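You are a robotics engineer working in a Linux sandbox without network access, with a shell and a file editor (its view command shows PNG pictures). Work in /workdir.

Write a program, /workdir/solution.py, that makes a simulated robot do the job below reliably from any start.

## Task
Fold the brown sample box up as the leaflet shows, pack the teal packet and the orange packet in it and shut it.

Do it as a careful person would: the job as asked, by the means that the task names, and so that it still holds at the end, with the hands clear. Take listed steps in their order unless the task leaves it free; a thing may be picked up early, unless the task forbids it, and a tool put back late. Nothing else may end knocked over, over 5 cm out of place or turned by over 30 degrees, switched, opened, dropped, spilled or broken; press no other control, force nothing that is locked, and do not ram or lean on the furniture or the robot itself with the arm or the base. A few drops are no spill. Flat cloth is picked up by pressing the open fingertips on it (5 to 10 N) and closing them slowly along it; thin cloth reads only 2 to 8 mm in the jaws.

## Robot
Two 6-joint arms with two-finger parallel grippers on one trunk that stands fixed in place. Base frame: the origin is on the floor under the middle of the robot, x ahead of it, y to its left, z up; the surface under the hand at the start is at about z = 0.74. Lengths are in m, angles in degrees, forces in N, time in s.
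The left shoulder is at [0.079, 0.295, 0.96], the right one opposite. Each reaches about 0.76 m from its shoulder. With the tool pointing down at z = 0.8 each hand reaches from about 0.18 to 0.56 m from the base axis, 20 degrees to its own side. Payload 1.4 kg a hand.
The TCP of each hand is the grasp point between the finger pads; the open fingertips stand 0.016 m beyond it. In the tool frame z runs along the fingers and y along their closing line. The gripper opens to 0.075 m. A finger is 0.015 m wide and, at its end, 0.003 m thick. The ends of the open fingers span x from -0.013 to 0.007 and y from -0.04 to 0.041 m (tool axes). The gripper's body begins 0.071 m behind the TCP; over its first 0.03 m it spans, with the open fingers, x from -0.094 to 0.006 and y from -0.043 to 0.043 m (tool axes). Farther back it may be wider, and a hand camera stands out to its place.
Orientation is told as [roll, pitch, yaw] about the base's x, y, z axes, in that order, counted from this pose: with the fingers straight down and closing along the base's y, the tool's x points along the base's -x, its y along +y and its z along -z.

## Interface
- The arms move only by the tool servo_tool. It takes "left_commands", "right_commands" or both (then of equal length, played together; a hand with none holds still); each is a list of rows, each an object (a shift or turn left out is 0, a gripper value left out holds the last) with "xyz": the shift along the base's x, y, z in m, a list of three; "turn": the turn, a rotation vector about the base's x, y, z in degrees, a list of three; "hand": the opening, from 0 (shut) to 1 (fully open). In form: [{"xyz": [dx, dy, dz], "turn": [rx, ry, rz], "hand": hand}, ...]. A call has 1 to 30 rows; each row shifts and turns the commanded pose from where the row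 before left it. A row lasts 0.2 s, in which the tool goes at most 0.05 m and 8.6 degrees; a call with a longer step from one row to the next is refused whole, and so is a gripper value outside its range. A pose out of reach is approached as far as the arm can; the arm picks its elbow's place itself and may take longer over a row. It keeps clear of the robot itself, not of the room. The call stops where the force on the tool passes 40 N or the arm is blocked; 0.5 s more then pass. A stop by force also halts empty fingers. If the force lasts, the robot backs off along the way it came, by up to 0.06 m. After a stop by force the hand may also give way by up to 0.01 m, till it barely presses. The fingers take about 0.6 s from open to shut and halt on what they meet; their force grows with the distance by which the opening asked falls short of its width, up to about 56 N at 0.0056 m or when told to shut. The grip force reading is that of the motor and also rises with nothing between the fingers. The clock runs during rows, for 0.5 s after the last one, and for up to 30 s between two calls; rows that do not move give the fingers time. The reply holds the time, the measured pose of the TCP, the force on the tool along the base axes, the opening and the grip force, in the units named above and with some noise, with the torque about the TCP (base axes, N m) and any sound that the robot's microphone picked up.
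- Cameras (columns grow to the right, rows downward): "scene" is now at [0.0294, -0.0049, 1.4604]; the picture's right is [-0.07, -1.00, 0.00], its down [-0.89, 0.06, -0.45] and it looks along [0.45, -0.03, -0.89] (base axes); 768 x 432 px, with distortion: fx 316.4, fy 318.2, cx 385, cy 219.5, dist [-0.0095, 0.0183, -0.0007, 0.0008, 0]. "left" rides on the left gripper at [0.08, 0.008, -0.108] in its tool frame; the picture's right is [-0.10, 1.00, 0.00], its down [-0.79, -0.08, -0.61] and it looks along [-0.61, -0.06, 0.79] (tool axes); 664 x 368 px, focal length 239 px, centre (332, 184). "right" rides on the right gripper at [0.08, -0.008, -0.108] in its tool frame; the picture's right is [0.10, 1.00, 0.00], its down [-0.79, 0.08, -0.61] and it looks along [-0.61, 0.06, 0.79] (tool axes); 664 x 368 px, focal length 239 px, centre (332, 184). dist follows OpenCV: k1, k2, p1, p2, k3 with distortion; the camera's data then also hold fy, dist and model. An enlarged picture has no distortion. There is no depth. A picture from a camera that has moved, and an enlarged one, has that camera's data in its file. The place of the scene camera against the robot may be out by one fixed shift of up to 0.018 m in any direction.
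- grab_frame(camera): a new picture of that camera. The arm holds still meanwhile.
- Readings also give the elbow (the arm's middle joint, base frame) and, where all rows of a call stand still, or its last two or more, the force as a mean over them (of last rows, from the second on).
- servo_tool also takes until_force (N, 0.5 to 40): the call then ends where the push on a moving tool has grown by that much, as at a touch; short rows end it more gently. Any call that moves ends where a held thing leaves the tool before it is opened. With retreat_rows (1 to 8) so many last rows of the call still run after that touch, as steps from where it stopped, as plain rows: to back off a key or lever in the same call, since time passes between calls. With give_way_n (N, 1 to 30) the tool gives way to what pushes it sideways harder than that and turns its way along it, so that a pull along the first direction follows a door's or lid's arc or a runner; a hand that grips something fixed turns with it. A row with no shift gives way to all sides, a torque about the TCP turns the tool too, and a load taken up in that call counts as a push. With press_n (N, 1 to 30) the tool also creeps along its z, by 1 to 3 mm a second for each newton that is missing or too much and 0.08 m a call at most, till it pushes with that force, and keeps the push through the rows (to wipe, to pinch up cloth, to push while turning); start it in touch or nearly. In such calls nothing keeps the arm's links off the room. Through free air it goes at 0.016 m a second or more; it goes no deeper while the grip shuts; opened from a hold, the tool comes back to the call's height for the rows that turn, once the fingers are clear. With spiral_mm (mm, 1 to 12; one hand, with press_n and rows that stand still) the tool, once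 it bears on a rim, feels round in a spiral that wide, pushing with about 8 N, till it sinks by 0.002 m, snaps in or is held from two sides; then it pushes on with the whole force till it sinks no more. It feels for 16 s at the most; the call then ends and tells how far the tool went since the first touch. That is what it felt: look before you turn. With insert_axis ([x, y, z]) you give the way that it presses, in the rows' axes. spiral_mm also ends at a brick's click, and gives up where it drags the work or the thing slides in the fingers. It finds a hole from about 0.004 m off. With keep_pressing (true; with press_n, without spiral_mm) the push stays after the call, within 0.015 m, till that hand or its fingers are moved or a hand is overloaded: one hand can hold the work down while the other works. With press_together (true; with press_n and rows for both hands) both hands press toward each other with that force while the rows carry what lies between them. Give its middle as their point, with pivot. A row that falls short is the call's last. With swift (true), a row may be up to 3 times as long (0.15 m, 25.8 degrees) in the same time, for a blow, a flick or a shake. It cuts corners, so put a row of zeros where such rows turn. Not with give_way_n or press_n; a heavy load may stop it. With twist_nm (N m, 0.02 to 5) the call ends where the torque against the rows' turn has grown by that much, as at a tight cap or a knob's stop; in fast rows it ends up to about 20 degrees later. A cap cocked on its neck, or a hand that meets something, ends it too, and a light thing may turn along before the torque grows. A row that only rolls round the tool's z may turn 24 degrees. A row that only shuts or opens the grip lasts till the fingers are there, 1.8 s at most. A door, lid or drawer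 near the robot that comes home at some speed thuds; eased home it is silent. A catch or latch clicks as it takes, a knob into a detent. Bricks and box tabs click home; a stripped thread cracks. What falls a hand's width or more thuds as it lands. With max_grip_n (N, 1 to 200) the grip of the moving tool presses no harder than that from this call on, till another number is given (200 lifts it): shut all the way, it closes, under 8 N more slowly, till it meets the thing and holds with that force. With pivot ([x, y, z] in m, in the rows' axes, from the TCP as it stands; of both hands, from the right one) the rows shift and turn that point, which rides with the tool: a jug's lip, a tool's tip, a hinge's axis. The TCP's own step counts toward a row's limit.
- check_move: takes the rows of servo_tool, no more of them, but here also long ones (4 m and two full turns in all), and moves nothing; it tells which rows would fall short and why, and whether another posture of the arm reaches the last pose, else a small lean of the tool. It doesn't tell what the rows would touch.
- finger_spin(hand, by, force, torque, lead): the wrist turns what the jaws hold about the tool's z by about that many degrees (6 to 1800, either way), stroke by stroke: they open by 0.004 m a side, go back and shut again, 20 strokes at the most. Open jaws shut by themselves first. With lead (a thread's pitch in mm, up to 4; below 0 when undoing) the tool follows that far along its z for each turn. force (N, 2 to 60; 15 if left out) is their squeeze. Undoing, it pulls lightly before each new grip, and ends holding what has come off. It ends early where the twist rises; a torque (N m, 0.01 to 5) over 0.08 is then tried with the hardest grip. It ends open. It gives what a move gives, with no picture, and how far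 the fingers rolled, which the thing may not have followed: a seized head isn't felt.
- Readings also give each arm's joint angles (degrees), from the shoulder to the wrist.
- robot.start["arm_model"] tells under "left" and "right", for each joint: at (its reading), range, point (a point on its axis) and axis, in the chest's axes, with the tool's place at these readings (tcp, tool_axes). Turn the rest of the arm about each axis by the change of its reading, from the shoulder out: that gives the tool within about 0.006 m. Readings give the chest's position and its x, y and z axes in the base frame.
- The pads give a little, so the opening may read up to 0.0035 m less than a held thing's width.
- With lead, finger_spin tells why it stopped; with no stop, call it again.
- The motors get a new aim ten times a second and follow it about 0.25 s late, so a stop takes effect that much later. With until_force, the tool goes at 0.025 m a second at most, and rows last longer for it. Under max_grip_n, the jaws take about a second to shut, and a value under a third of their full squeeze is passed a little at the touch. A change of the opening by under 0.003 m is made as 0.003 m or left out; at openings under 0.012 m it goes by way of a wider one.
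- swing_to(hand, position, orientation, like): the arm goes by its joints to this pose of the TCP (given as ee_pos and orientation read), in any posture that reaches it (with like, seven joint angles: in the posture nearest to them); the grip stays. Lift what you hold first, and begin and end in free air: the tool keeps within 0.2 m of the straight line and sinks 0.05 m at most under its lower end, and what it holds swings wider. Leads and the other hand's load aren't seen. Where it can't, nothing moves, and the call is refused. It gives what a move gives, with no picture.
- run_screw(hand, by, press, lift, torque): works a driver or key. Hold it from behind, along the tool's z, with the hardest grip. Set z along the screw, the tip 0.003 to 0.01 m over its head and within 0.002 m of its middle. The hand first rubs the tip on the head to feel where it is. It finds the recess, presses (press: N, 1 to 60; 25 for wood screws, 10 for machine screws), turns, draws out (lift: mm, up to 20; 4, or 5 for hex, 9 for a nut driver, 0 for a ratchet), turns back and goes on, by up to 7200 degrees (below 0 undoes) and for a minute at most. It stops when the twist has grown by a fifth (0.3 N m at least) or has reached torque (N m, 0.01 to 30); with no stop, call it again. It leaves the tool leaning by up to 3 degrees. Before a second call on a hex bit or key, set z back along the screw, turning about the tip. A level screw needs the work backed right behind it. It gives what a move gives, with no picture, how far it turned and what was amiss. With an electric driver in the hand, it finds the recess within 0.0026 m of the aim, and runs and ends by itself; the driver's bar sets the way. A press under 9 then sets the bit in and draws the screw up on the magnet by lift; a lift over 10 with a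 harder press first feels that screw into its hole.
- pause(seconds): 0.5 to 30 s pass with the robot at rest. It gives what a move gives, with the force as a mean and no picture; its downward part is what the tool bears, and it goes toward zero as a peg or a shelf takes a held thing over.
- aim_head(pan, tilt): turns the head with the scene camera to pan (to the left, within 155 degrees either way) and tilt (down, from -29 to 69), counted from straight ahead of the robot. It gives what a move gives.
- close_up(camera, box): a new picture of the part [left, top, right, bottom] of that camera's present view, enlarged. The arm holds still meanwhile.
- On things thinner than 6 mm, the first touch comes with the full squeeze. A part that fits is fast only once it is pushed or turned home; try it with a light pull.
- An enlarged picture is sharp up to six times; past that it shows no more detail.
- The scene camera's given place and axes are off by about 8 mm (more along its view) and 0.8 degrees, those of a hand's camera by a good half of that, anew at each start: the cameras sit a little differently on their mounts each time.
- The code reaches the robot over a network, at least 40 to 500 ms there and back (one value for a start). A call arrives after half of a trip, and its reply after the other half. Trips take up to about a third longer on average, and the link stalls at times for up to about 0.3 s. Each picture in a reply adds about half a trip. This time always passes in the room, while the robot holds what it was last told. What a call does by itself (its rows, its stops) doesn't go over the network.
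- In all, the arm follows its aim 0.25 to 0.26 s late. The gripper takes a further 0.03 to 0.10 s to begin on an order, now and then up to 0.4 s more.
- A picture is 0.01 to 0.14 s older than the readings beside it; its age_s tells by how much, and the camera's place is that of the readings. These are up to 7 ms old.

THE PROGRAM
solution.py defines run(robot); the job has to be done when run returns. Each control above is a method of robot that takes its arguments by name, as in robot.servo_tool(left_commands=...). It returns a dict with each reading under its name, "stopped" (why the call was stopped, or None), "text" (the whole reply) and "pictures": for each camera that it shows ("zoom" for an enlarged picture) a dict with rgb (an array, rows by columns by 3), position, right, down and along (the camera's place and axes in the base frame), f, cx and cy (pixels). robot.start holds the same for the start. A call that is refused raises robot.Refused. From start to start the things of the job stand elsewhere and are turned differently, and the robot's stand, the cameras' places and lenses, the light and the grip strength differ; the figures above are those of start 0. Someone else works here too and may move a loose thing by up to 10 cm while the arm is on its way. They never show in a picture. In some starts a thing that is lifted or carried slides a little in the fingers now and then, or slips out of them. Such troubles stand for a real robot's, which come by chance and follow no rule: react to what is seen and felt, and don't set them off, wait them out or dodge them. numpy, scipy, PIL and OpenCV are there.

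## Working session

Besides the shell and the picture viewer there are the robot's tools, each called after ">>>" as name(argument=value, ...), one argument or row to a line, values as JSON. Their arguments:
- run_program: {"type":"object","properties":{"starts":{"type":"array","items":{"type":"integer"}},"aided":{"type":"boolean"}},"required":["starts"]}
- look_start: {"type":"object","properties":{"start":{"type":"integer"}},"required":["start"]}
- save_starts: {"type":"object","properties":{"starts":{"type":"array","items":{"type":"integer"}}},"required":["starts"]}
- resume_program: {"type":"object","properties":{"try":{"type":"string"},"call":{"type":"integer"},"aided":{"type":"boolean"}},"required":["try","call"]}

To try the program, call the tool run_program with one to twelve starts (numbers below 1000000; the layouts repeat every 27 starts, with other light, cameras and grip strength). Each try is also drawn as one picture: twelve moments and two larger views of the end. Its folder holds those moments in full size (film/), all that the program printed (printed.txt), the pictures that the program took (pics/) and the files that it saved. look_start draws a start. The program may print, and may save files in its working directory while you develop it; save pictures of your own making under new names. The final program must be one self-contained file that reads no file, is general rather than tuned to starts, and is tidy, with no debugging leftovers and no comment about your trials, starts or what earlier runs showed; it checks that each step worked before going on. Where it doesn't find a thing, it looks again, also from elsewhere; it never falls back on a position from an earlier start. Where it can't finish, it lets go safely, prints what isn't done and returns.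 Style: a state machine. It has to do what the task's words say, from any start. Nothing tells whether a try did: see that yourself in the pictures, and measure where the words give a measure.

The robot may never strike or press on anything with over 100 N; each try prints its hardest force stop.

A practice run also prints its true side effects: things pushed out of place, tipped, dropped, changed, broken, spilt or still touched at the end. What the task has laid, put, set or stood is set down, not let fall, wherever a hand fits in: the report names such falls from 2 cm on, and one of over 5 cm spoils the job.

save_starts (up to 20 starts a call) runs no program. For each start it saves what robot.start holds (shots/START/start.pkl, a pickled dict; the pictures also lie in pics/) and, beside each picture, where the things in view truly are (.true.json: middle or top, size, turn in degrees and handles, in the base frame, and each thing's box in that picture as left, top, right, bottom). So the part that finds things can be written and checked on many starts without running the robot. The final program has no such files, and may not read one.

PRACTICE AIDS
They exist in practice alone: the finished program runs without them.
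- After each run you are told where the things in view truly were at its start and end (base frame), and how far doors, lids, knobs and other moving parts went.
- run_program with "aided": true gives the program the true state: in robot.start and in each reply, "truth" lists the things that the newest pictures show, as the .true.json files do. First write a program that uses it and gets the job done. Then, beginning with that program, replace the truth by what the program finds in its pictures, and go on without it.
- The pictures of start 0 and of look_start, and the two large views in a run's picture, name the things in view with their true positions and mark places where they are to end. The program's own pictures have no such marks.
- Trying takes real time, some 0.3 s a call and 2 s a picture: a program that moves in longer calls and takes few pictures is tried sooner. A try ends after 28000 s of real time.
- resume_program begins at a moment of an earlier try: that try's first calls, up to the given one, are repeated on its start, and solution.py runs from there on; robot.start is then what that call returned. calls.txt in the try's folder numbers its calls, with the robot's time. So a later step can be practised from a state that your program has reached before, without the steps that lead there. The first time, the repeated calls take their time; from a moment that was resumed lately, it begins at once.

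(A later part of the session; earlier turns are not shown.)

```bash
cd /workdir; for d in runs/076_start* runs/074_start* runs/073_start*; do echo "## $d"; awk '/^=== .* lock_front/{if(!f){f=1; print; next}} f&&/^===/{exit} f&&/insist|squeezed|look m|TROUBLE|click/{print}' $d/log.txt | sed -E 's/ (s\+|s-|fe\+|fe-|be\+|be-)=[0-9\/]+//g' | cut -c1-150 | awk '/^===/{next} /look m/{l=$0; next} /insist/&&!p{print l; p=1} {print}' | head -6; done
```

```text
## runs/076_start16
 [398] look m=0.50/647 moved 1,0 err 5.3 5.8 0.6 l[,1,-1,-2] r[1,3,1]
 [428] insist [1. 2. 2.] lead 30 (422,-162) yaw 164.8 f=89 t=98 i=27
 [432] insist [-3.  2.  1.] lead 15 (422,-162) yaw 164.8 f=89 t=98 i=46
 [436] insist [-7.  1. -0.] lead 17 (422,-162) yaw 164.8 f=90 t=98 i=58
 [440] squeezed 0.0095 0.0093 5.7 [89.9, 72.0, 108.1]
 [444] squeezed 0.0 0.0087 32.3 [90.5, 74.9, 105.3]
## runs/076_start17
 [373] look m=0.53/633 moved 0,0 err 9.4 1.7 0.2 l[,3,-1,-1] r[2,1,1]
 [407] insist [ 3. -0. -3.] lead 20 (410,-161) yaw 165.5 f=88 t=89 i=46
 [410] insist [4. 1. 3.] lead 0 (411,-162) yaw 165.5 f=88 t=89 i=56
 [413] insist [0. 2. 3.] lead 9 (411,-162) yaw 165.5 f=90 t=97 i=57
 [416] squeezed 0.0095 0.0096 4.9 [90.5, 78.2, 102.2]
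   !! 418 servo_tool ['heard: click, click']
## runs/076_start18
 [395] look m=0.52/395 moved 1,0 err 4.8 -14.6 -1.9 l[,6,-3,-1] r[0,1,1]
 [428] insist [ 2. -0. 22.] lead 45 (373,-157) yaw -132.9 f=91 t=64 i=34
 [432] insist [4. 3. 2.] lead 24 (373,-157) yaw -132.9 f=91 t=98 i=41
 [435] insist [5. 2. 4.] lead 7 (373,-157) yaw -132.9 f=91 t=98 i=57
 [439] squeezed 0.0095 0.0093 5.0 [89.9, 70.4, 109.5]
 [443] squeezed 0.0 0.0089 27.2 [90.5, 75.2, 105.1]
## runs/076_start19
 [407] look m=0.46/449 moved 1,0 err 5.8 10.4 1.1 l[,2,-2,-3] r[2,1,2]
 [437] insist [ 1.  0. -2.] lead 20 (376,-149) yaw -136.3 f=88 t=97 i=30
 [439] insist [2. 2. 4.] lead 0 (376,-149) yaw -136.3 f=88 t=97 i=36
 [442] insist [2. 2. 5.] lead 0 (376,-149) yaw -136.3 f=89 t=98 i=53
 [445] squeezed 0.0095 0.017 26.9 [90.5, 83.5, 79.2]
 [449] squeezed 0.0095 0.0084 57.4 [89.9, 71.5, 108.6]
## runs/076_start21
 [441] look m=0.49/501 moved 0,0 err 2.0 1.6 -0.1 l[,5,-3,-3] r[-1,,3,,1]
 [467] insist [ 1.  5. -0.] lead 25 (462,-64) yaw -135.5 f=91 t=98 i=25
 [470] insist [-2.  4.  4.] lead 6 (462,-64) yaw -135.5 f=91 t=98 i=32
 [474] insist [-0.  3.  1.] lead 24 (462,-64) yaw -135.5 f=90 t=98 i=52
 [477] squeezed 0.0095 0.0191 27.3 [88.7, 93.2, 67.4]
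 [482] squeezed 0.0095 0.0119 18.5 [89.3, 71.8, 102.0]
## runs/076_start22
 [405] look m=0.37/505 moved 0,0 err 3.5 1.5 0.1 l[,3,-3,-1] r[-1,,2,,0]
 [438] insist [1. 3. 3.] lead 21 (453,-55) yaw -133.0 tilt 2 f=84 t=61 i=60 b=2
 [440] insist [ 2. -1.  4.] lead 0 (453,-55) yaw -132.9 tilt 2 f=86 t=40 i=91 b=2
 [442] insist [ 2. -4.  1.] lead 0 (453,-55) yaw -132.9
 [446] squeezed 0.0095 0.01 3.9 [90.5, 60.9, 118.5]
 [449] squeezed 0.0 0.0092 27.4 [90.5, 60.4, 119.1]
## runs/076_start24
 [427] look m=0.53/574 moved 4,0 err 3.5 10.6 0.6 l[,2,-2,-5] r[-2,,3,,1]
 [452] insist [-1.  1.  4.] lead 16 (454,30) yaw 178.9 f=91 t=98 i=17
 [456] insist [-1.  3.  4.] lead 19 (454,30) yaw 178.9 f=90 t=99 i=28
 [460] insist [-2.  0.  3.] lead 9 (454,30) yaw 178.9 f=90 t=98 i=52
 [464] squeezed 0.0095 0.0136 27.1 [90.5, 73.2, 96.5]
 [467] squeezed 0.0 0.0133 27.0 [90.5, 72.7, 97.5]
## runs/076_start25
 [375] look m=0.42/638 moved 2,0 err 1.6 9.7 0.9 f=44/49 l[,0,,0,-1] r[0,0,2]
 [403] insist [1. 1. 0.] lead 30 (387,-16) yaw 177.2 f=87 t=73 i=55
 [405] insist [ 1. -1.  2.] lead 0 (387,-16) yaw 177.2 f=90 t=78 i=64
 [409] insist [-1. -1. -2.] lead 9 (387,-17) yaw 177.2 f=91 t=90 i=69
 [413] squeezed 0.0095 0.0093 7.5 [90.4, 70.0, 110.1]
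 [416] squeezed 0.0 0.009 31.5 [90.5, 71.2, 108.9]
## runs/076_start54
 [410] look m=0.46/493 moved 0,0 err -10.7 -5.0 -0.9 l[,3,-1,-1] r[0,3,1]
 [441] insist [-1.  2.  2.] lead 30 (431,-51) yaw -133.0 tilt 1 f=83 t=67 i=56
 [443] insist [ 2. -2.  2.] lead 0 (430,-50) yaw -132.6 tilt 1 f=84 t=46 i=89
 [447] insist [ 2. -4.  4.] lead 7 (430,-51) yaw -132.6 f=90 t=63 i=91
 [451] squeezed 0.0095 0.0101 3.8 [90.5, 67.9, 111.8]
 [454] squeezed 0.0 0.0091 29.5 [90.5, 67.8, 112.2]
## runs/076_start62
 [411] look m=0.55/492 moved 0,0 err -4.8 -2.2 -0.4 l[,2,-1,-3] r[1,3,3]
 [436] insist [-1.  1.  4.] lead 12 (429,-56) yaw -135.0 f=88 t=95 i=28
 [440] insist [ 1.  3. -0.] lead 15 (429,-56) yaw -135.0 f=91 t=98 i=40
 [443] insist [2. 1. 4.] lead 8 (429,-56) yaw -135.0 f=90 t=98 i=54
 [448] squeezed 0.0095 0.0084 52.6 [90.2, 69.6, 110.5]
 [452] squeezed 0.0 0.0087 31.9 [90.5, 70.6, 109.5]
## runs/076_start66
 [391] look m=0.44/591 moved 0,0 err 3.2 6.2 0.6 f=100/49 l[2,0,0] r[2,2,1]
 [410] insist [ 0. -1.  0.] lead 2 (420,-9) yaw 164.4 f=49
 [412] insist [ 2. -2. -2.] lead 0 (420,-9) yaw 164.4 f=49
 [414] insist [ 1. -2. -1.] lead 0 (420,-9) yaw 164.4 f=49
 [417] squeezed 0.0095 0.0098 0.1 [49.4, 1.3, 0.5]
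 [420] squeezed 0.0 0.0024 31.3 [49.3, 1.2, 0.5]
## runs/076_start69
 [431] look m=0.47/633 moved 1,0 err -9.2 4.0 -0.1 l[,0,-5,-1] r[2,2,2]
 [457] insist [-3.  2.  3.] lead 32 (434,-162) yaw 165.5 f=90 t=98 i=30
 [461] insist [-4.  7.  2.] lead 18 (434,-162) yaw 165.5 f=90 t=98 i=43
 [465] insist [-7.  4.  3.] lead 20 (434,-162) yaw 165.5 f=90 t=98 i=58
   !! 469 pause ['heard: click, click']
 [469] squeezed 0.0095 0.0107 0.9 [89.7, 80.6, 98.5]
## runs/074_start27
 [401] look m=0.43/504 moved 0,0 err -10.4 -6.3 -1.0 l[,3,-2,-1] r[0,2,1]
 [430] insist [ 1. -0.  3.] lead 18 (428,-60) yaw -133.4 f=86 t=85 i=41
 [433] insist [1. 2. 4.] lead 8 (428,-60) yaw -133.4 f=90 t=97 i=40
 [437] insist [ 1.  1. -4.] lead 21 (428,-60) yaw -133.4 f=90 t=98 i=58
 [441] squeezed 0.0095 0.0095 3.3 [89.7, 75.4, 104.4]
 [444] squeezed 0.0 0.009 31.7 [90.5, 78.8, 101.7]
## runs/074_start33
 [448] look m=0.47/546 moved 0,0 err 13.3 -2.8 -0.3 l[,4,-2,,1] r[-1,,1,,0]
 [476] insist [-0.  0. -2.] lead 25 (453,-61) yaw -135.3 f=89 t=98 i=34
 [478] insist [2. 3. 4.] lead 0 (453,-61) yaw -135.2 f=89 t=98 i=41
 [482] insist [3. 2. 4.] lead 12 (453,-61) yaw -135.0 f=90 t=98 i=58
 [487] squeezed 0.0095 0.0086 44.7 [89.7, 77.0, 103.4]
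 [490] squeezed 0.0 0.0086 32.1 [90.5, 78.5, 102.0]
## runs/074_start35
## runs/074_start36
 [408] look m=0.53/448 moved 0,0 err 2.5 3.8 0.6 l[,4,-1,-3] r[-1,,2,,1]
 [437] insist [0. 1. 2.] lead 25 (377,-106) yaw -135.0 f=84 t=82 i=43
 [439] insist [3. 1. 5.] lead 0 (377,-105) yaw -135.0 f=88 t=91 i=42
 [444] insist [ 3.  1. -2.] lead 21 (377,-106) yaw -135.0 f=90 t=98 i=57
 [448] squeezed 0.0095 0.0096 3.3 [89.7, 75.4, 104.4]
   !! 450 servo_tool ['heard: click, click']
## runs/074_start37
 [412] look m=0.52/419 moved 0,0 err 7.0 2.7 0.1 l[,3,-2,-1] r[-2,,2,,0]
 [439] insist [-0.  1.  3.] lead 15 (410,-65) yaw -134.7 f=87 t=91 i=35
 [442] insist [-0.  2.  5.] lead 7 (410,-65) yaw -134.7 f=89 t=98 i=37
 [447] insist [ 0.  2. -2.] lead 20 (410,-65) yaw -134.8 f=90 t=98 i=59
 [451] squeezed 0.0095 0.0086 53.6 [89.9, 71.8, 108.4]
 [455] squeezed 0.0 0.0086 33.1 [90.4, 73.0, 107.2]
## runs/074_start38
 [367] look m=0.36/382 moved 2,8 err -9.3 -3.8 -0.4 f=31/21 l[,4,-1,-2] r[-2,,3,,2]
 [403] insist [-9. -1. -0.] lead 28 (439,-159) yaw -109.9 f=88 t=96 i=44
 [406] insist [-4.  7.  3.] lead 12 (439,-159) yaw -109.9 f=89 t=96 i=43
 [410] insist [-1.  7.  4.] lead 12 (439,-159) yaw -110.0 f=90 t=97 i=58
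 [414] squeezed 0.0095 0.0165 25.8 [89.0, 80.6, 86.1]
 [420] squeezed 0.0095 0.0105 10.6 [89.7, 70.7, 106.6]
## runs/074_start39
 [375] look m=0.46/494 moved 1,0 err 3.1 5.9 0.6 l[,3,-1,-2] r[0,2,1]
 [400] insist [-1.  2.  2.] lead 20 (457,32) yaw -164.9 f=91 t=98 i=20
 [403] insist [-2. -1.  5.] lead 0 (457,32) yaw -164.9 f=90 t=98 i=31
 [407] insist [-2. -1. -2.] lead 22 (457,32) yaw -164.9 f=90 t=98 i=54
 [411] squeezed 0.0095 0.0085 52.0 [90.0, 71.0, 109.1]
 [415] squeezed 0.0 0.0088 32.7 [90.5, 72.5, 107.7]
## runs/074_start40
 [383] look m=0.50/497 moved 0,0 err 2.9 -5.4 -0.7 l[,6,-3,-1] r[2,3,1]
 [411] insist [ 0.  0. -0.] lead 24 (417,-59) yaw -134.7 f=87 t=91 i=40
 [414] insist [2. 1. 3.] lead 0 (417,-59) yaw -134.8 tilt 2 f=88 t=97 i=44
 [419] insist [ 3.  1. -1.] lead 15 (417,-60) yaw -134.8 f=90 t=97 i=60
 [423] squeezed 0.0095 0.0098 3.4 [89.6, 77.9, 101.8]
   !! 424 servo_tool ['heard: click, click']
## runs/074_start42
 [381] look m=0.57/597 moved 0,0 err -11.2 2.4 0.2 l[-1,-3,,0] r[3,0,1]
 [415] insist [-4. -3. -1.] lead 35 (433,-204) yaw 150.1 f=88 t=97 i=42
 [418] insist [-2.  5.  5.] lead 8 (433,-204) yaw 150.2 f=88 t=97 i=44
 [422] insist [-6.  3. -1.] lead 21 (433,-204) yaw 150.1 f=89 t=97 i=61
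 [426] squeezed 0.0095 0.0104 10.4 [89.7, 70.5, 107.4]
 [429] squeezed 0.0 0.0087 28.1 [90.2, 69.8, 110.3]
## runs/074_start47
 [391] look m=0.52/633 moved 0,0 err -4.0 0.1 -0.1 l[,2,-1,,0] r[2,1,0]
 [415] insist [0. 1. 4.] lead 25 (387,-161) yaw 164.3 f=88 t=97 i=24
 [419] insist [-1.  2.  4.] lead 9 (388,-162) yaw 164.4 f=89 t=98 i=41
 [423] insist [-6.  1. -5.] lead 21 (388,-162) yaw 164.4 f=90 t=98 i=60
 [428] squeezed 0.0095 0.0086 57.8 [89.8, 72.4, 107.8]
 [432] squeezed 0.0 0.0086 30.9 [90.3, 74.1, 106.1]
## runs/074_start50
 [430] look m=0.42/447 moved 1,0 err 5.8 9.1 1.4 l[,5,-2,-3] r[2,0,1]
 [457] insist [1. 2. 3.] lead 15 (371,-146) yaw -136.2 f=90 t=98 i=24
 [462] insist [4. 2. 1.] lead 19 (371,-146) yaw -136.2 f=90 t=98 i=37
 [465] insist [4. 0. 4.] lead 0 (370,-146) yaw -136.1 f=90 t=98 i=55
 [470] squeezed 0.0095 0.0096 2.6 [89.6, 78.1, 101.9]
   !! 471 servo_tool ['heard: click, click']
## runs/074_start53
 [430] look m=0.50/493 moved 0,0 err 0.3 7.2 1.2 l[,6,-2,-3] r[0,1,1]
 [455] insist [ 0. -1.  2.] lead 23 (426,-72) yaw -136.9 f=90 t=97 i=28
 [458] insist [2. 4. 3.] lead 12 (426,-72) yaw -136.9 f=90 t=98 i=34
 [462] insist [1. 3. 3.] lead 12 (426,-72) yaw -136.9 f=90 t=98 i=53
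 [470] squeezed 0.0095 0.0086 54.1 [89.9, 70.2, 109.9]
 [474] squeezed 0.0 0.0088 33.5 [90.5, 71.8, 108.3]
## runs/073_start1
 [420] look m=0.52/439 moved 0,0 err 5.0 2.4 0.6 l[,4,-3,-3] r[1,1,2]
 [450] insist [1. 2. 1.] lead 30 (371,-147) yaw -135.8 f=88 t=97 i=28
 [453] insist [2. 1. 4.] lead 5 (371,-147) yaw -135.5 f=88 t=97 i=39
 [458] insist [ 4.  1. -2.] lead 20 (371,-147) yaw -135.5 f=89 t=98 i=60
 [461] squeezed 0.0095 0.0088 55.9 [90.5, 73.6, 106.6]
TROUBLE [463] lock_front: a move was cut short (stopped in row 1 (left hand): the held thing left the tool; the commanded pose is now the measured one
## runs/073_start11
 [408] look m=0.46/436 moved 0,0 err -9.4 -1.5 -0.5 l[,2,-3,,0] r[-2,,2,,2]
 [446] insist [ 1. -2.  3.] lead 25 (457,-147) yaw -133.4 f=92 t=17 i=9
 [448] insist [ 2. -8.  2.] lead 0 (457,-147) yaw -133.4 f=91 t=11 i=6
 [450] insist [ 1. -6.  2.] lead 0 (457,-147) yaw -133.4 f=91 t=10 i=6
 [452] squeezed 0.0095 0.01 0.1 [90.7, 10.3, 5.9]
 [463] squeezed 0.013 0.013 0.0 [52.1, 4.7, 1.4]
## runs/073_start14
 [442] look m=0.52/452 moved 0,0 err -9.4 -1.0 -0.5 l[,6,,0,-3] r[-1,,2,,1]
 [475] insist [-0.  3. -2.] lead 45 (444,-131) yaw -133.0 f=91 t=99 i=41
 [478] insist [ 0. 12.  3.] lead 8 (442,-128) yaw -133.1 f=88 t=97 i=39
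 [483] insist [-0. 13.  2.] lead 19 (442,-128) yaw -133.0 f=89 t=97 i=56
 [486] squeezed 0.0095 0.0103 8.3 [89.8, 70.4, 107.8]
TROUBLE [495] lock_front: a move was cut short (stopped in row 1 (left hand): the held thing left the tool; the commanded pose is now the measured one
## runs/073_start2
 [382] look m=0.48/555 moved 1,0 err -2.7 7.6 0.2 l[,0,-2,,0] r[3,2,1]
 [422] insist [-0. -0. -3.] lead 26 (468,-214) yaw 149.2 f=90 t=97 i=35
 [425] insist [-5.  2.  1.] lead 8 (469,-214) yaw 149.2 f=88 t=98 i=46
 [429] insist [-7.  1. -2.] lead 10 (469,-214) yaw 149.2 f=89 t=97 i=59
   !! 431 pause ['heard: click, click']
 [431] squeezed 0.0095 0.0129 0.1 [89.5, 81.1, 97.9]
## runs/073_start3
 [395] look m=0.52/446 moved 1,0 err -10.4 1.3 -0.1 l[,6,-1,,0] r[-3,,1,,0]
 [435] insist [-2. -2.  3.] lead 15 (423,-110) yaw -134.5 tilt 4 f=87 t=94 i=31 b=-4 l=7
 [437] insist [-4. -7. -3.] lead 0 (424,-110) yaw -134.6 tilt 1 f=88 t=92 i=42 b=-3 l=2 fl=2
 [440] insist [-4. -6.  2.] lead 6 (421,-110) yaw -135.0 tilt 1 f=88 t=92 i=44
 [443] squeezed 0.0095 0.011 12.5 [89.7, 70.7, 106.5]
 [454] squeezed 0.013 0.0133 0.0 [89.6, 77.7, 101.2]
## runs/073_start4
 [466] look m=0.47/460 moved 0,0 err -5.1 -11.2 -2.2 l[,2,-3,-1] r[0,2,2]
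 [500] insist [0. 2. 4.] lead 11 (411,-130) yaw -130.5 tilt 5 f=103 t=7 i=4 b=5
 [502] insist [ 0. -5. -0.] lead 0 (411,-130) yaw -130.5 f=100 t=7 i=4
 [504] insist [-0. -2.  5.] lead 0 (411,-130) yaw -130.5 f=98 t=6 i=4
 [506] squeezed 0.0095 0.0095 0.0 [98.3, 7.0, 4.7]
 [517] squeezed 0.013 0.0125 0.1 [56.7, 2.7, 1.4]
## runs/073_start5
 [415] look m=0.48/424 moved 0,0 err 6.2 9.6 1.5 l[,3,-2,-2] r[0,0,0]
 [443] insist [0. 1. 1.] lead 27 (376,-156) yaw -136.3 f=86 t=90 i=35
 [447] insist [3. 1. 3.] lead 14 (376,-156) yaw -136.3 f=89 t=97 i=37
 [452] insist [3. 2. 0.] lead 24 (376,-156) yaw -136.2 f=90 t=98 i=54
 [454] squeezed 0.0095 0.0201 29.2 [90.5, 87.5, 73.2]
TROUBLE [454] lock_front: the inner wall did not fold down []
## runs/073_start7
 [392] look m=0.51/665 moved 1,0 err 6.1 -6.7 -1.4 l[,0,-5,,1] r[1,2,0]
 [429] insist [-5.  0. -1.] lead 27 (420,-163) yaw 166.0 f=88 t=97 i=40
 [432] insist [-2.  5.  5.] lead 6 (420,-163) yaw 166.0 f=88 t=97 i=44
 [437] insist [-6.  3.  0.] lead 21 (421,-163) yaw 165.9 f=89 t=97 i=61
TROUBLE [439] lock_front: a move was cut short (stopped in row 2 (left hand): the held thing left the tool; the commanded pose is now the measured one
```

```bash
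cd /workdir; awk '/^=== .* raise_front/{f=1} f{print; n++} n>75{exit}' runs/076_start66/log.txt | grep -v "hist\|^    " | cut -c1-200; cat dev/off.py
```

```text
=== 328 t=672 real=861 raise_front (493,102) yaw -29.5 s+=86 fe+=89 be+=89 s-=86 fe-=90 be-=91
 [328] carry to [ 0.42  -0.005] -180
 [328] pinch left side- (23, 0, 30, -1)
 [333] look m=0.55/295 moved 0,0 err 0.9 6.6 0.8 l[-1,-3,,2]
 [346] look m=0.48/509 moved 11,1 err 2.5 5.9 0.9 l[,2,,5,-3] r[2,2,2]
 [346] pinch left side+ (23, 0, 15, 1)
 [351] look m=0.57/274 moved 1,0 err 2.7 6.5 0.7 l[,3,,0,-2] r[2,3,1]
 [360] held 10 (429,49) yaw 179.3 tilt 89 s+=86 fe+=90 be+=89 s-=86 fe-=90 be-=91 f=89
 [366] look m=0.51/288 moved 2,0 err 2.5 6.3 0.6 s-=89/85 f=100/50 l[,1,,0,-1] r[0,0,0]
=== 366 t=755 real=988 lock_front (430,-4) yaw -179.8 s+=86 fe+=88 be+=89 s-=85 fe-=89 be-=91 f=50
 [366] carry to [ 0.42  -0.005] 165
 [366] pinch right side+ (23, 0, 30, -1)
 [372] look m=0.51/342 moved 0,0 err 2.6 6.5 0.5 s-=89/85 f=100/50 r[2,0,0]
 [385] look m=0.49/338 moved 4,0 err 3.1 6.3 0.6 s-=89/85 f=100/49 r[-1,,1,-1]
 [391] look m=0.44/591 moved 0,0 err 3.2 6.2 0.6 s-=89/85 f=100/49 l[2,0,0] r[2,2,1]
 [410] insist [ 0. -1.  0.] lead 2 (420,-9) yaw 164.4 s+=85 fe+=88 be+=89 s-=85 fe-=89 be-=91 f=49
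 [412] insist [ 2. -2. -2.] lead 0 (420,-9) yaw 164.4 s+=85 fe+=88 be+=89 s-=85 fe-=89 be-=91 f=49
 [414] insist [ 1. -2. -1.] lead 0 (420,-9) yaw 164.4 s+=85 fe+=89 be+=89 s-=85 fe-=89 be-=91 f=49
 [417] squeezed 0.0095 0.0098 0.1 [49.4, 1.3, 0.5]
 [420] squeezed 0.0 0.0024 31.3 [49.3, 1.2, 0.5]
TROUBLE [420] lock_front: the inner wall did not fold down ['pinch_walls']
lock_front: the inner wall did not fold down
=== 420 t=855 real=1124 recover (420,-9) yaw 165.5 s+=86 fe+=91 be+=89 s-=85 fe-=89 be-=91 f=49
 [434] look m=0.53/765 moved 0,0 err 2.7 5.9 0.7 f=47/48 i=4/0 l[1,1,0] r[,1,-1,,1]
=== 434 t=883 real=1156 lock_front (419,2) yaw 164.9 s+=84 fe+=90 be+=88 s-=85 fe-=89 be-=90 f=48
 [439] look m=0.51/543 moved 0,0 err 2.6 5.8 0.6 l[,0,-1,,1] r[4,1,2]
 [464] insist [0. 1. 1.] lead 21 (419,2) yaw 165.0 s+=87 fe+=89 be+=88 s-=87 fe-=89 be-=90 f=86 t=65 i=64
 [466] insist [0. 0. 4.] lead 0 (419,2) yaw 165.0 s+=87 fe+=92 be+=88 s-=87 fe-=92 be-=90 f=90 t=69 i=72
   !! 467 servo_tool ['stopped in row 2 (left hand): the held thing left the tool; the comman']
 [470] insist [-4. -2. -4.] lead 12 (419,3) yaw 165.0 s+=88 fe+=92 be+=88 s-=88 fe-=92 be-=90 f=91 t=77 i=83
   !! 472 servo_tool ['stopped in row 2 (left hand): the held thing left the tool; the comman']
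 [474] squeezed 0.0095 0.0095 3.5 [90.0, 69.2, 110.8]
 [477] squeezed 0.0 0.0088 31.1 [90.5, 69.2, 110.9]
 [482] look m=0.59/360 moved 0,0 err 2.5 6.3 0.8 t=82/69 i=98/111 l[2,4,0] r[,0,-1,-1]
 [487] squeezed 0.013 0.0129 1.3 [89.6, 68.6, 106.5]
 [489] squeezed 0.0095 0.0091 5.7 [90.3, 68.9, 111.1]
 [491] squeezed 0.0 0.0088 28.8 [90.3, 68.9, 111.1]
 [497] squeezed 0.013 0.0129 1.9 [89.6, 69.8, 105.4]
 [499] squeezed 0.0095 0.0091 5.7 [90.0, 69.5, 110.5]
 [501] squeezed 0.0 0.0088 28.8 [90.0, 69.5, 110.6]
   ?? settle right left 3.1mm 0.4deg [-0.   0.1  0.6 -0.9 -0.   0.5] elbow 51.0
 [511] squeezed 0.013 0.0129 2.2 [89.5, 70.7, 104.4]
 [513] squeezed 0.0095 0.0091 5.1 [90.0, 70.0, 110.0]
 [515] squeezed 0.0 0.0088 31.5 [90.0, 70.0, 110.1]
TROUBLE [515] lock_front: the tabs did not click home ['press_tabs']
lock_front: the tabs did not click home
=== 515 t=991 real=1347 recover (418,-2) yaw 164.2 be+=88 be-=90
 [529] look m=0.58/711 moved 0,0 err 2.6 6.0 0.9 f=52/53 t=58/42 i=54/66 l[1,3,1] r[,1,-1,,1]
=== 529 t=1019 real=1378 lock_front (417,3) yaw 163.7 s+=86 fe+=88 be+=88 s-=86 fe-=88 be-=90 f=53 t=42 i=66
 [529] carry to [0.42  0.035] 150
 [529] pinch right side+ (23, 0, 15, -1)
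 [534] look m=0.63/263 moved 0,0 err 2.7 5.9 0.7 t=58/42 i=54/66 r[2,0,0]
 [549] look m=0.61/260 moved 2,0 err 2.4 5.9 0.7 t=58/42 i=54/66 r[,0,,0,-1]
 [555] look m=0.48/439 moved 0,0 err 2.4 5.9 0.9 t=58/42 i=54/66 l[,4,,1,-1] r[2,2,0]
 [568] insist [-1.  1.  2.] lead 13 (419,30) yaw 149.4 tilt 2 s+=86 fe+=89 be+=88 s-=86 fe-=89 be-=90 f=86 t=42 i=66 b=2
 [570] insist [-2.  3.  3.] lead 0 (419,30) yaw 149.5 s+=86 fe+=89 be+=88 s-=86 fe-=89 be-=90 f=85 t=48 i=80
 [572] insist [-4. -2.  4.] lead 0 (419,30) yaw 149.5 s+=86 fe+=90 be+=88 s-=86 fe-=90 be-=90 f=89 t=54 i=88
 [575] insist [-6. -3. -1.] lead 8 (419,30) yaw 149.5 be+=88 be-=90
   !! 577 servo_tool ['stopped in row 1 (left hand): the held thing left the tool; the comman']
 [579] squeezed 0.0095 0.0091 5.5 [90.1, 67.1, 112.8]
 [582] squeezed 0.0 0.0088 32.5 [90.5, 66.9, 113.0]
 [588] look m=0.55/371 moved 3,0 err 2.6 5.9 0.8 t=82/66 i=98/114 l[0,2,2] r[,0,-1,-1]
 [593] squeezed 0.013 0.0129 1.7 [89.7, 66.1, 108.7]
 [595] squeezed 0.0095 0.0091 7.0 [90.4, 67.6, 112.3]
 [597] squeezed 0.0 0.0088 32.8 [90.3, 67.6, 112.4]
 [604] squeezed 0.013 0.0129 1.6 [89.6, 67.5, 107.4]
"""offline: whole program + harness, with checkpoints"""
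import glob,pickle,sys,json,time
for f in sorted(glob.glob('/workdir/src/*.py')): exec(compile(open(f).read(),f,'exec'))
MAXT=3;RESUME=GOTO=STOP=None
exec(compile(open('/workdir/dev/harness.py').read(),'harness','exec'))
st0=pickle.load(open('/workdir/shots/0/start.pkl','rb'));L,Rt=Arm('left',st0),Arm('right',st0)
def ck(f): return pickle.load(open(glob.glob('/workdir/runs/'+f+'*')[0],'rb'))[0]
def obs(f): return pickle.load(open(glob.glob('/workdir/runs/'+f+'*')[0],'rb'))
def draw(carton,view,col=(0,255,0),im=None,k=1):
    if im is None: im=cv2.resize(view.rgb[...,::-1].copy(),None,fx=k,fy=k)
    o=Outline(carton,view)
    for p,n,t,a,b,fr in zip(o.pixels,o.normal,o.tangent,o.inner,o.outer,o.free):
        for d in {a,b}:
            q=(p+n*d+.5)*k-.5
            cv2.line(im,tuple(np.int32((q-t*1.5)*16)),tuple(np.int32((q+t*1.5)*16)),col if fr else (255,255,0),1,cv2.LINE_AA,4)
    return im
def mont(ims,cols,f='/workdir/pics/m.png',size=None):
    size=size or ims[0].shape[1::-1]
    ims=[cv2.resize(i,size,interpolation=cv2.INTER_AREA) for i in ims];ims+=[np.zeros_like(ims[0])]*(-len(ims)%cols)
    cv2.imwrite(f,np.vstack([np.hstack(ims[k:k+cols]) for k in range(0,len(ims),cols)]))
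def posed(arm,pose,w=PINCHED):
    a=Arm(arm.name,st0);a.joints=a.wanted=a.joints_for(pose);a.pose=pose;a.width=a.opening=w;return a
def bodies(arm,pose,w=PINCHED): return np.vstack(arm.bodies(arm.joints_for(pose),w))
def fmt(r): return '   --    ' if r[0] is None else f'{r[1]:5.2f} '+str(r[0].choice).replace(' ','')
def cyl(x,y,r=.028,h=.055): return np.array([[x+r*np.cos(a),y+r*np.sin(a),TABLE+z] for a in np.arange(0,6.28,.5) for z in(.01,.03,h)])
def fix(views):
    for v in views:
        v.play=np.zeros((6,6))
        if v.arm:
            a=v.arm;a.__dict__.setdefault('drift',np.zeros(6));a.joints=v.joints;a.pose=a.pose_of(a.joints);v.play=a.play_of(v.position)
    return views
```

```bash
cd /workdir; cat src/c_model.py; sed -n 95,280p src/d_vision.py
```

```text
# ---------------------------------------------------------------- the carton

HALF = 1.5 * MM


class Panel:
    """One flat part of the blank. Its outline (mm) starts and ends at its hinge."""

    def __init__(self, parent, outward, outline):
        self.parent = parent
        self.outline = np.array([[x, y, 0.0] for x, y in outline]) * MM
        self.pivot = (self.outline[0] + self.outline[-1]) / 2
        self.outward = np.array([*outward, 0.0])
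        self.axis = np.cross(self.outward, UP)
        hull = cv2.convexHull(np.float32(outline))[:, 0] * MM
        along = np.roll(hull, -1, 0) - hull
        self.normals = along[:, ::-1] * [1, -1] / np.linalg.norm(along, axis=1)[:, None]
        self.offsets = (self.normals * hull).sum(1)
        low, high = self.outline.min(0), self.outline.max(0)
        grid = np.array([[x, y, 0.0] for x in steps(low[0], high[0], 7 * MM) for y in steps(low[1], high[1], 7 * MM)])
        rim = [steps(a, b, 5 * MM) for a, b in zip(self.outline, self.outline[1:])]
        self.dots = np.vstack([grid[self.covers(grid, -MM)], *rim])

    def covers(self, flat, rim=0.0):
        return (flat[:, :2] @ self.normals.T - self.offsets).max(1) < rim


def blank():
    """The blank with x to its right, y toward the lid and the middle of the base at the origin."""
    def even(half):
        return half + [(-x, y) for x, y in half[::-1]]

    panels = {"base": Panel(None, (0, 0), even([(71.5, -61.5), (71.5, 61.5)]))}
    for s, tag in ((1, "+"), (-1, "-")):
        def sided(points):
            return [(s * x, y) for x, y in points]

        side = "side" + tag
        panels[side] = Panel("base", (s, 0), sided([(71.5, -58.3), (118.5, -58.3), (118.5, 58.3), (71.5, 58.3)]))
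        panels["front ear" + tag] = Panel(side, (0, -1), sided(
            [(74.1, -58.3), (74.1, -117.6), (106.5, -117.6), (116.8, -98), (116.8, -58.3)]))
        panels["back ear" + tag] = Panel(side, (0, 1), sided(
            [(74.1, 58.3), (74.1, 114), (106.8, 114), (116.8, 94), (116.8, 58.3)]))
    panels["front"] = Panel("base", (0, -1), even([(72.6, -61.5), (72.6, -109.6)]))
    panels["top"] = Panel("front", (0, -1), even([(68.3, -109.6), (68.3, -116.5)]))
    panels["inner"] = Panel("top", (0, -1), even(
        [(65.3, -116.5), (65.3, -161.5), (56, -161.5), (54, -164.5), (23.5, -164.5), (21.5, -161.5)]))
    panels["back"] = Panel("base", (0, 1), even([(71.1, 61.5), (71.1, 109.6)]))
    panels["lid"] = Panel("back", (0, 1), even([(67.2, 109.6), (67.2, 222.7)]))
    panels["flap"] = Panel("lid", (0, 1), even([(61.5, 222.7), (50.6, 262.3)]))
    for s, tag in ((1, "+"), (-1, "-")):
        panels["wing" + tag] = Panel("lid", (s, 0), [(s * x, y) for x, y in [
            (67.2, 115.8), (74.2, 117.4), (83.2, 123.4), (93.3, 136.4), (106.5, 160.5), (106.5, 200.7), (67.2, 216)]])
    return panels


PANELS = blank()
NAMES = list(PANELS)
HINGES = NAMES[1:]
SIDES, WINGS = ["side+", "side-"], ["wing+", "wing-"]
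EARS = ["back ear-", "back ear+", "front ear-", "front ear+"]
SLOTS = [np.array([[s * 20.7, -57, 0], [s * 57, -57, 0], [s * 57, -52.4, 0], [s * 20.7, -52.4, 0]]) * MM
         for s in (1, -1)]


def carried_by(name):
    """The panel and all that hangs on it."""
    found = [name]
    for other in NAMES:
        if PANELS[other].parent in found:
            found.append(other)
    return found


class Carton:
    """Where the base lies and how far (degrees) each crease is folded."""

    def __init__(self, pose, angles=None):
        self.pose = pose
        self.angles = {**dict.fromkeys(HINGES, 0.0), **(angles or {})}
        self.frames = {"base": pose}
        for name in HINGES:
            panel = PANELS[name]
            self.frames[name] = self.frames[panel.parent] @ Pose.about(panel.pivot, panel.axis, self.angles[name])

    @classmethod
    def lying(cls, x, y, yaw, angles=None):
        return cls(Pose([x, y, TABLE + HALF], turn(UP, yaw)), angles)

    @property
    def yaw(self):
        return heading(self.pose.R[:, 0])

    @property
    def tilt(self):
        return math.degrees(math.acos(min(1.0, self.pose.R[2, 2])))

    @property
    def gape(self):
        """How far (degrees) the lid stands above the level of the base."""
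        return 180 - self.angles["back"] - self.angles["lid"]

    def bent(self, angles):
        return Carton(self.pose, {**self.angles, **angles})

    def moved(self, motion):
        return Carton(motion @ self.pose, self.angles)

    def at(self, x, y, z=0.0):
        return self.on("base", x, y, z)

    def on(self, name, x, y, z=0.0):
        """The place in the room of a point (mm) given on the flat blank."""
        return self.frames[name](np.array([x, y, z]) * MM)

    def hinge(self, name):
        """The middle and the axis of a crease in the room."""
        return self.frames[name](PANELS[name].pivot), self.frames[name].R @ PANELS[name].axis

    def corners(self, names=NAMES):
        return np.vstack([self.frames[n](PANELS[n].outline) for n in names])

    def dots(self, names=NAMES):
        return np.vstack([self.frames[n](PANELS[n].dots) for n in names])

    def pitched(self, y, degrees):
        """Tipped about the line across the blank at y (mm); above 0 the front rises."""
        return self.moved(Pose.about(self.at(0, y), -self.pose.R[:, 0], degrees))

    def laid(self):
        return Carton.lying(*self.pose.p[:2], self.yaw, self.angles)

    def resting(self, tipped):
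        """On the table with its back crease where it is: on its base, or tipped onto its back wall."""
        flat = self.laid()
        flat = flat.moved(Pose((self.at(0, 61.5) - flat.at(0, 61.5)) * [1, 1, 0]))
        return flat.pitched(61.5, self.angles["back"]) if tipped else flat


def between(start, end, share=1.0, size=20.0):
    """Cartons along the way from one to another, some millimetres or degrees apart."""
    spin = twist_of(end.pose.R @ start.pose.R.T)
    a, b = (np.array(list(carton.angles.values())) for carton in (start, end))
    distance, angle = start.pose.apart(end.pose)
    span = max(distance / MM / 2, angle, np.abs(b - a).max(), 1.0)
    return [Carton(Pose(start.pose.p + (end.pose.p - start.pose.p) * t, twist(spin * t) @ start.pose.R),
                   dict(zip(HINGES, a + (b - a) * t))) for t in steps(0, share, size / span)]


def through(cartons, size=20.0):
    return cartons[:1] + [c for a, b in zip(cartons, cartons[1:]) for c in between(a, b, size=size)[1:]]
        seen = [self.project(body) for body in bodies]
        seen = [(pixels[depth > 0.01], depth[depth > 0.01].min()) for pixels, depth in seen if (depth > 0.01).sum() > 3]
        for pixels, depth in sorted(seen, key=lambda pair: -pair[1]):
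            cv2.fillConvexPoly(self.screen, cv2.convexHull(np.int32(pixels)), float(depth))
        self.screen = cv2.erode(self.screen, np.ones((7, 7)))

    def project(self, points):
        local = (np.atleast_2d(points) - self.position) @ self.R
        depth = np.maximum(local[:, 2], 1e-3)
        return self.middle + self.f * local[:, :2] / depth[:, None], local[:, 2]

    def rays(self, pixels):
        pixels = np.atleast_2d(pixels)
        return np.column_stack([(pixels - self.middle) / self.f, np.ones(len(pixels))]) @ self.R.T

    def onto(self, pixels, height):
        rays = self.rays(pixels)
        return self.position + rays * ((height - self.position[2]) / rays[:, 2])[:, None]

    def shows(self, pixels, rim=3):
        return ((pixels > rim) & (pixels < self.size - 1 - rim)).all(-1)

    def read(self, layer, pixels):
        flat = np.float32(np.clip(pixels, -9e3, 9e3)).reshape(len(pixels), -1, 2)
        values = cv2.remap(layer, flat[..., 0], flat[..., 1], cv2.INTER_LINEAR, borderMode=cv2.BORDER_REPLICATE)
        return values.reshape(pixels.shape[:-1] + layer.shape[2:])


def first_hits(frames, eye, rays, skip=None, rim=0.0):
    """How far along each ray (1 = its full length) it first meets a panel."""
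    nearest = np.full(len(rays), np.inf)
    for index, name in enumerate(NAMES):
        frame = frames[name]
        start, way = (eye - frame.p) @ frame.R, rays @ frame.R
        reach = -start[2] / np.where(np.abs(way[:, 2]) < 1e-9, 1e-9, way[:, 2])
        hit = (reach > 0) & PANELS[name].covers(start + way * reach[:, None], rim)
        if skip is not None:
            hit &= (skip != index).all(0)
        nearest = np.where(hit, np.minimum(nearest, reach), nearest)
    return nearest


class Outline:
    """The edges of a carton that a view should show, with how each should look."""

    def __init__(self, carton, view, wanted=None):
        frames = carton.frames
        R = np.array([frames[n].R for n in NAMES])[MARK_PANEL]
        shift = np.array([frames[n].p for n in NAMES])[MARK_PANEL]
        place = np.einsum("nij,nj->ni", R, MARK_PLACE) + shift
        bend = np.array([0.0] + [carton.angles[n] for n in HINGES])[MARK_PANEL]
        crease = MARK_HINGE >= 0
        pixels, depth = view.project(place)
        keep = view.shows(pixels) & (depth > 0.03) & (depth < view.read(view.screen, pixels))
        keep &= ~crease | (bend > 25)
        if wanted is not None:
            keep &= wanted
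        ids = np.flatnonzero(keep)
        skip = np.array([MARK_PANEL[ids], np.where(crease[ids], MARK_PARENT[ids], -1)])
        lifted = place[ids] - view.position
        ids = ids[first_hits(frames, view.position, lifted, skip, 1.2 * MM) > 1 - 2.5 * MM / depth[ids]]

        R, place, pixels, crease = R[ids], place[ids], pixels[ids], crease[ids]
        along, out = np.einsum("nij,nj->ni", R, MARK_ALONG[ids]), np.einsum("nij,nj->ni", R, MARK_OUT[ids])
        sight = view.position - place
        face = R[:, :, 2] * np.sign((R[:, :, 2] * sight).sum(1))[:, None]
        tangent = view.project(place + along * MM)[0] - pixels
        scale = view.f[0] * MM / depth[ids]
        self.length = np.linalg.norm(tangent, axis=1)
        tangent /= self.length[:, None] + 1e-9
        normal = tangent[:, ::-1] * [1, -1]

        def across(offset):
            return ((view.project(place + offset)[0] - pixels) * normal).sum(1)

        normal *= np.where(across(out * MM) < 0, -1, 1)[:, None]
        near, far = across(face * HALF), across(-face * HALF)
        beyond = view.rays(pixels + normal * (np.maximum(4 * scale, 3))[:, None])
        self.free = np.isinf(first_hits(frames, view.position, beyond, rim=MM))
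        self.inner = np.where(crease & self.free, 1.5 * scale, near)
        self.outer = np.where(crease, self.inner, np.maximum(near, far))
        self.weight = np.where(crease & ~self.free, 0.4, 1.0) * np.minimum(self.length / scale * 1.5, 1)
        self.ids, self.place, self.pixels, self.depth = ids, place, pixels, depth[ids]
        self.tangent, self.normal, self.scale = tangent, normal, scale

    def likeness(self, view, offsets):
        """How much (0 to 1) the picture looks like each edge, when shifted across itself by the offsets."""
        def strip(shift):
            across = (offsets[None] + shift[:, None])[..., None, None] * self.normal[:, None, None]
            sideways = np.array([-1.0, -0.5, 0.0, 0.5, 1.0])[:, None] * (self.tangent * np.minimum(
                2.5 * self.length, 6)[:, None])[:, None, None]
            return view.read(view.layers, self.pixels[:, None, None] + across + sideways).mean(2)

        def contrast(a, b):
            change = np.linalg.norm((a - b)[..., :3] * [1, 1.5, 1.5], axis=-1)
            return change ** 2 / (change ** 2 + 0.2 ** 2)

        inside, outside = strip(self.inner - 3), strip(self.outer + 3)
        edge = (contrast(strip(self.inner - 1), strip(self.inner + 1))
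                + contrast(strip(self.outer - 1), strip(self.outer + 1))) / 2
        card = np.maximum(inside[..., 3], 0.15)
        return card * np.where(self.free[:, None], (0.15 + 0.85 * edge) * (1 - 0.85 * outside[..., 3]),
                               edge * (0.5 + 0.5 * outside[..., 3]))

    def pull(self, view, reach):
        """For each edge the shift (pixels) to its likeliest place within about reach, and the trust in it."""
        count = int(np.ceil(2.5 * reach / 0.75))
        offsets = np.arange(-count, count + 1) * 0.75
        like = self.likeness(view, offsets)
        shown = view.shows(self.pixels[:, None] + offsets[None, :, None] * self.normal[:, None])
        odds = like ** 3 * shown * np.exp(-0.5 * (offsets / reach) ** 2)
        total = odds.sum(1) + 1e-9
        shift = odds @ offsets / total
        spread = odds @ offsets ** 2 / total - shift ** 2
        return shift, self.weight * total / (total + 0.1) * reach ** 2 / (reach ** 2 + spread)

    def slopes(self, view):
        """Pixels across each edge per metre that its point moves in the room."""
        local = (self.place - view.position) @ view.R
        g = self.normal * view.f / self.depth[:, None]
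        return np.column_stack([g, -(g * local[:, :2]).sum(1) / self.depth]) @ view.R.T


def agreement(carton, views, names=NAMES, slack=1.5):
    """The mean likeness of the edges that should show, and their number."""
    wanted = np.isin(MARK_PANEL, [NAMES.index(n) for n in names])
    total = count = 0.0
    for view in views:
        outline = Outline(carton, view, wanted)
        if len(outline.ids):
            like = outline.likeness(view, np.linspace(-slack, slack, 1 + 2 * int(np.ceil(slack)))).max(1)
            total += like @ outline.weight
            count += outline.weight.sum()
    return total / (count + 1e-6), count


def evidence(carton, views, **options):
    """How much more the carton's edges look like edges than they would by chance."""
    match, count = agreement(carton, views, **options)
    return (match - CHANCE) * count


class Fit:
    """A carton whose edges are fitted to views, coarsely first, with the drift of each view's arm.

    doubt gives the standard error of the first guess: "shift" (m) and "turn" (degrees) along the
    room's axes, degrees under a crease's name, and "drift" as a share of the usual one.
    """

    def __init__(self, first, views, doubt, reaches=(8, 6, 4, 3, 2, 1.5, 1.5)):
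        sigma = np.concatenate([np.broadcast_to(doubt.get("shift", 0.0), 3),
                                np.radians(np.broadcast_to(doubt.get("turn", 0.0), 3)),
                                np.radians([doubt.get(n, 0.0) for n in HINGES]),
                                np.tile(DRIFT * doubt.get("drift", 0.0), len(views))]) + 1e-7
        own, state = 6 + len(HINGES), np.zeros(len(sigma))
        self.carton, self.views, self.drifts = first, views, np.zeros((len(views), 6))
        for reach in reaches:
            H, g = np.diag(sigma ** -2.0), -state / sigma ** 2
            for k, view in enumerate(self.swayed()):
                outline = Outline(self.carton, view)
                if len(outline.ids):
                    shift, trust = outline.pull(view, reach)
                    J, used = self.slopes(outline, view), np.r_[:own, own + 6 * k:own + 6 * k + 6]
                    weight = trust / (2.0 + 0.3 * reach ** 2)
                    H[np.ix_(used, used)] += J.T @ (J * weight[:, None])
                    g[used] += J.T @ (shift * weight)
            state = state + np.linalg.solve(H, g)
            self.carton = Carton(Pose(first.pose.p + state[:3], twist(state[3:6]) @ first.pose.R),
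                                 {n: first.angles[n] + np.degrees(a) for n, a in zip(HINGES, state[6:])})
            self.drifts = state[own:].reshape(-1, 6)
        self.covariance = np.linalg.inv(H)
        self.match, self.count = agreement(self.carton, self.swayed())
        self.evidence = (self.match - CHANCE) * self.count

    def swayed(self):
        for view, drift in zip(self.views, self.drifts):
            view.sway(drift)
        return self.views

    def slopes(self, outline, view):
        """Pixels across each edge for a change of the carton's pose, of each crease and of the camera's drift."""
        slope = outline.slopes(view)
        creases = [(np.cross(axis, outline.place - pivot) * slope).sum(1) for pivot, axis in map(self.carton.hinge, HINGES)]
        return np.hstack([slope, np.cross(outline.place - self.carton.pose.p, slope),
                          np.transpose(creases) * MOVED_BY[outline.ids],
                          -np.hstack([slope, np.cross(outline.place - view.position, slope)]) @ view.play])
```

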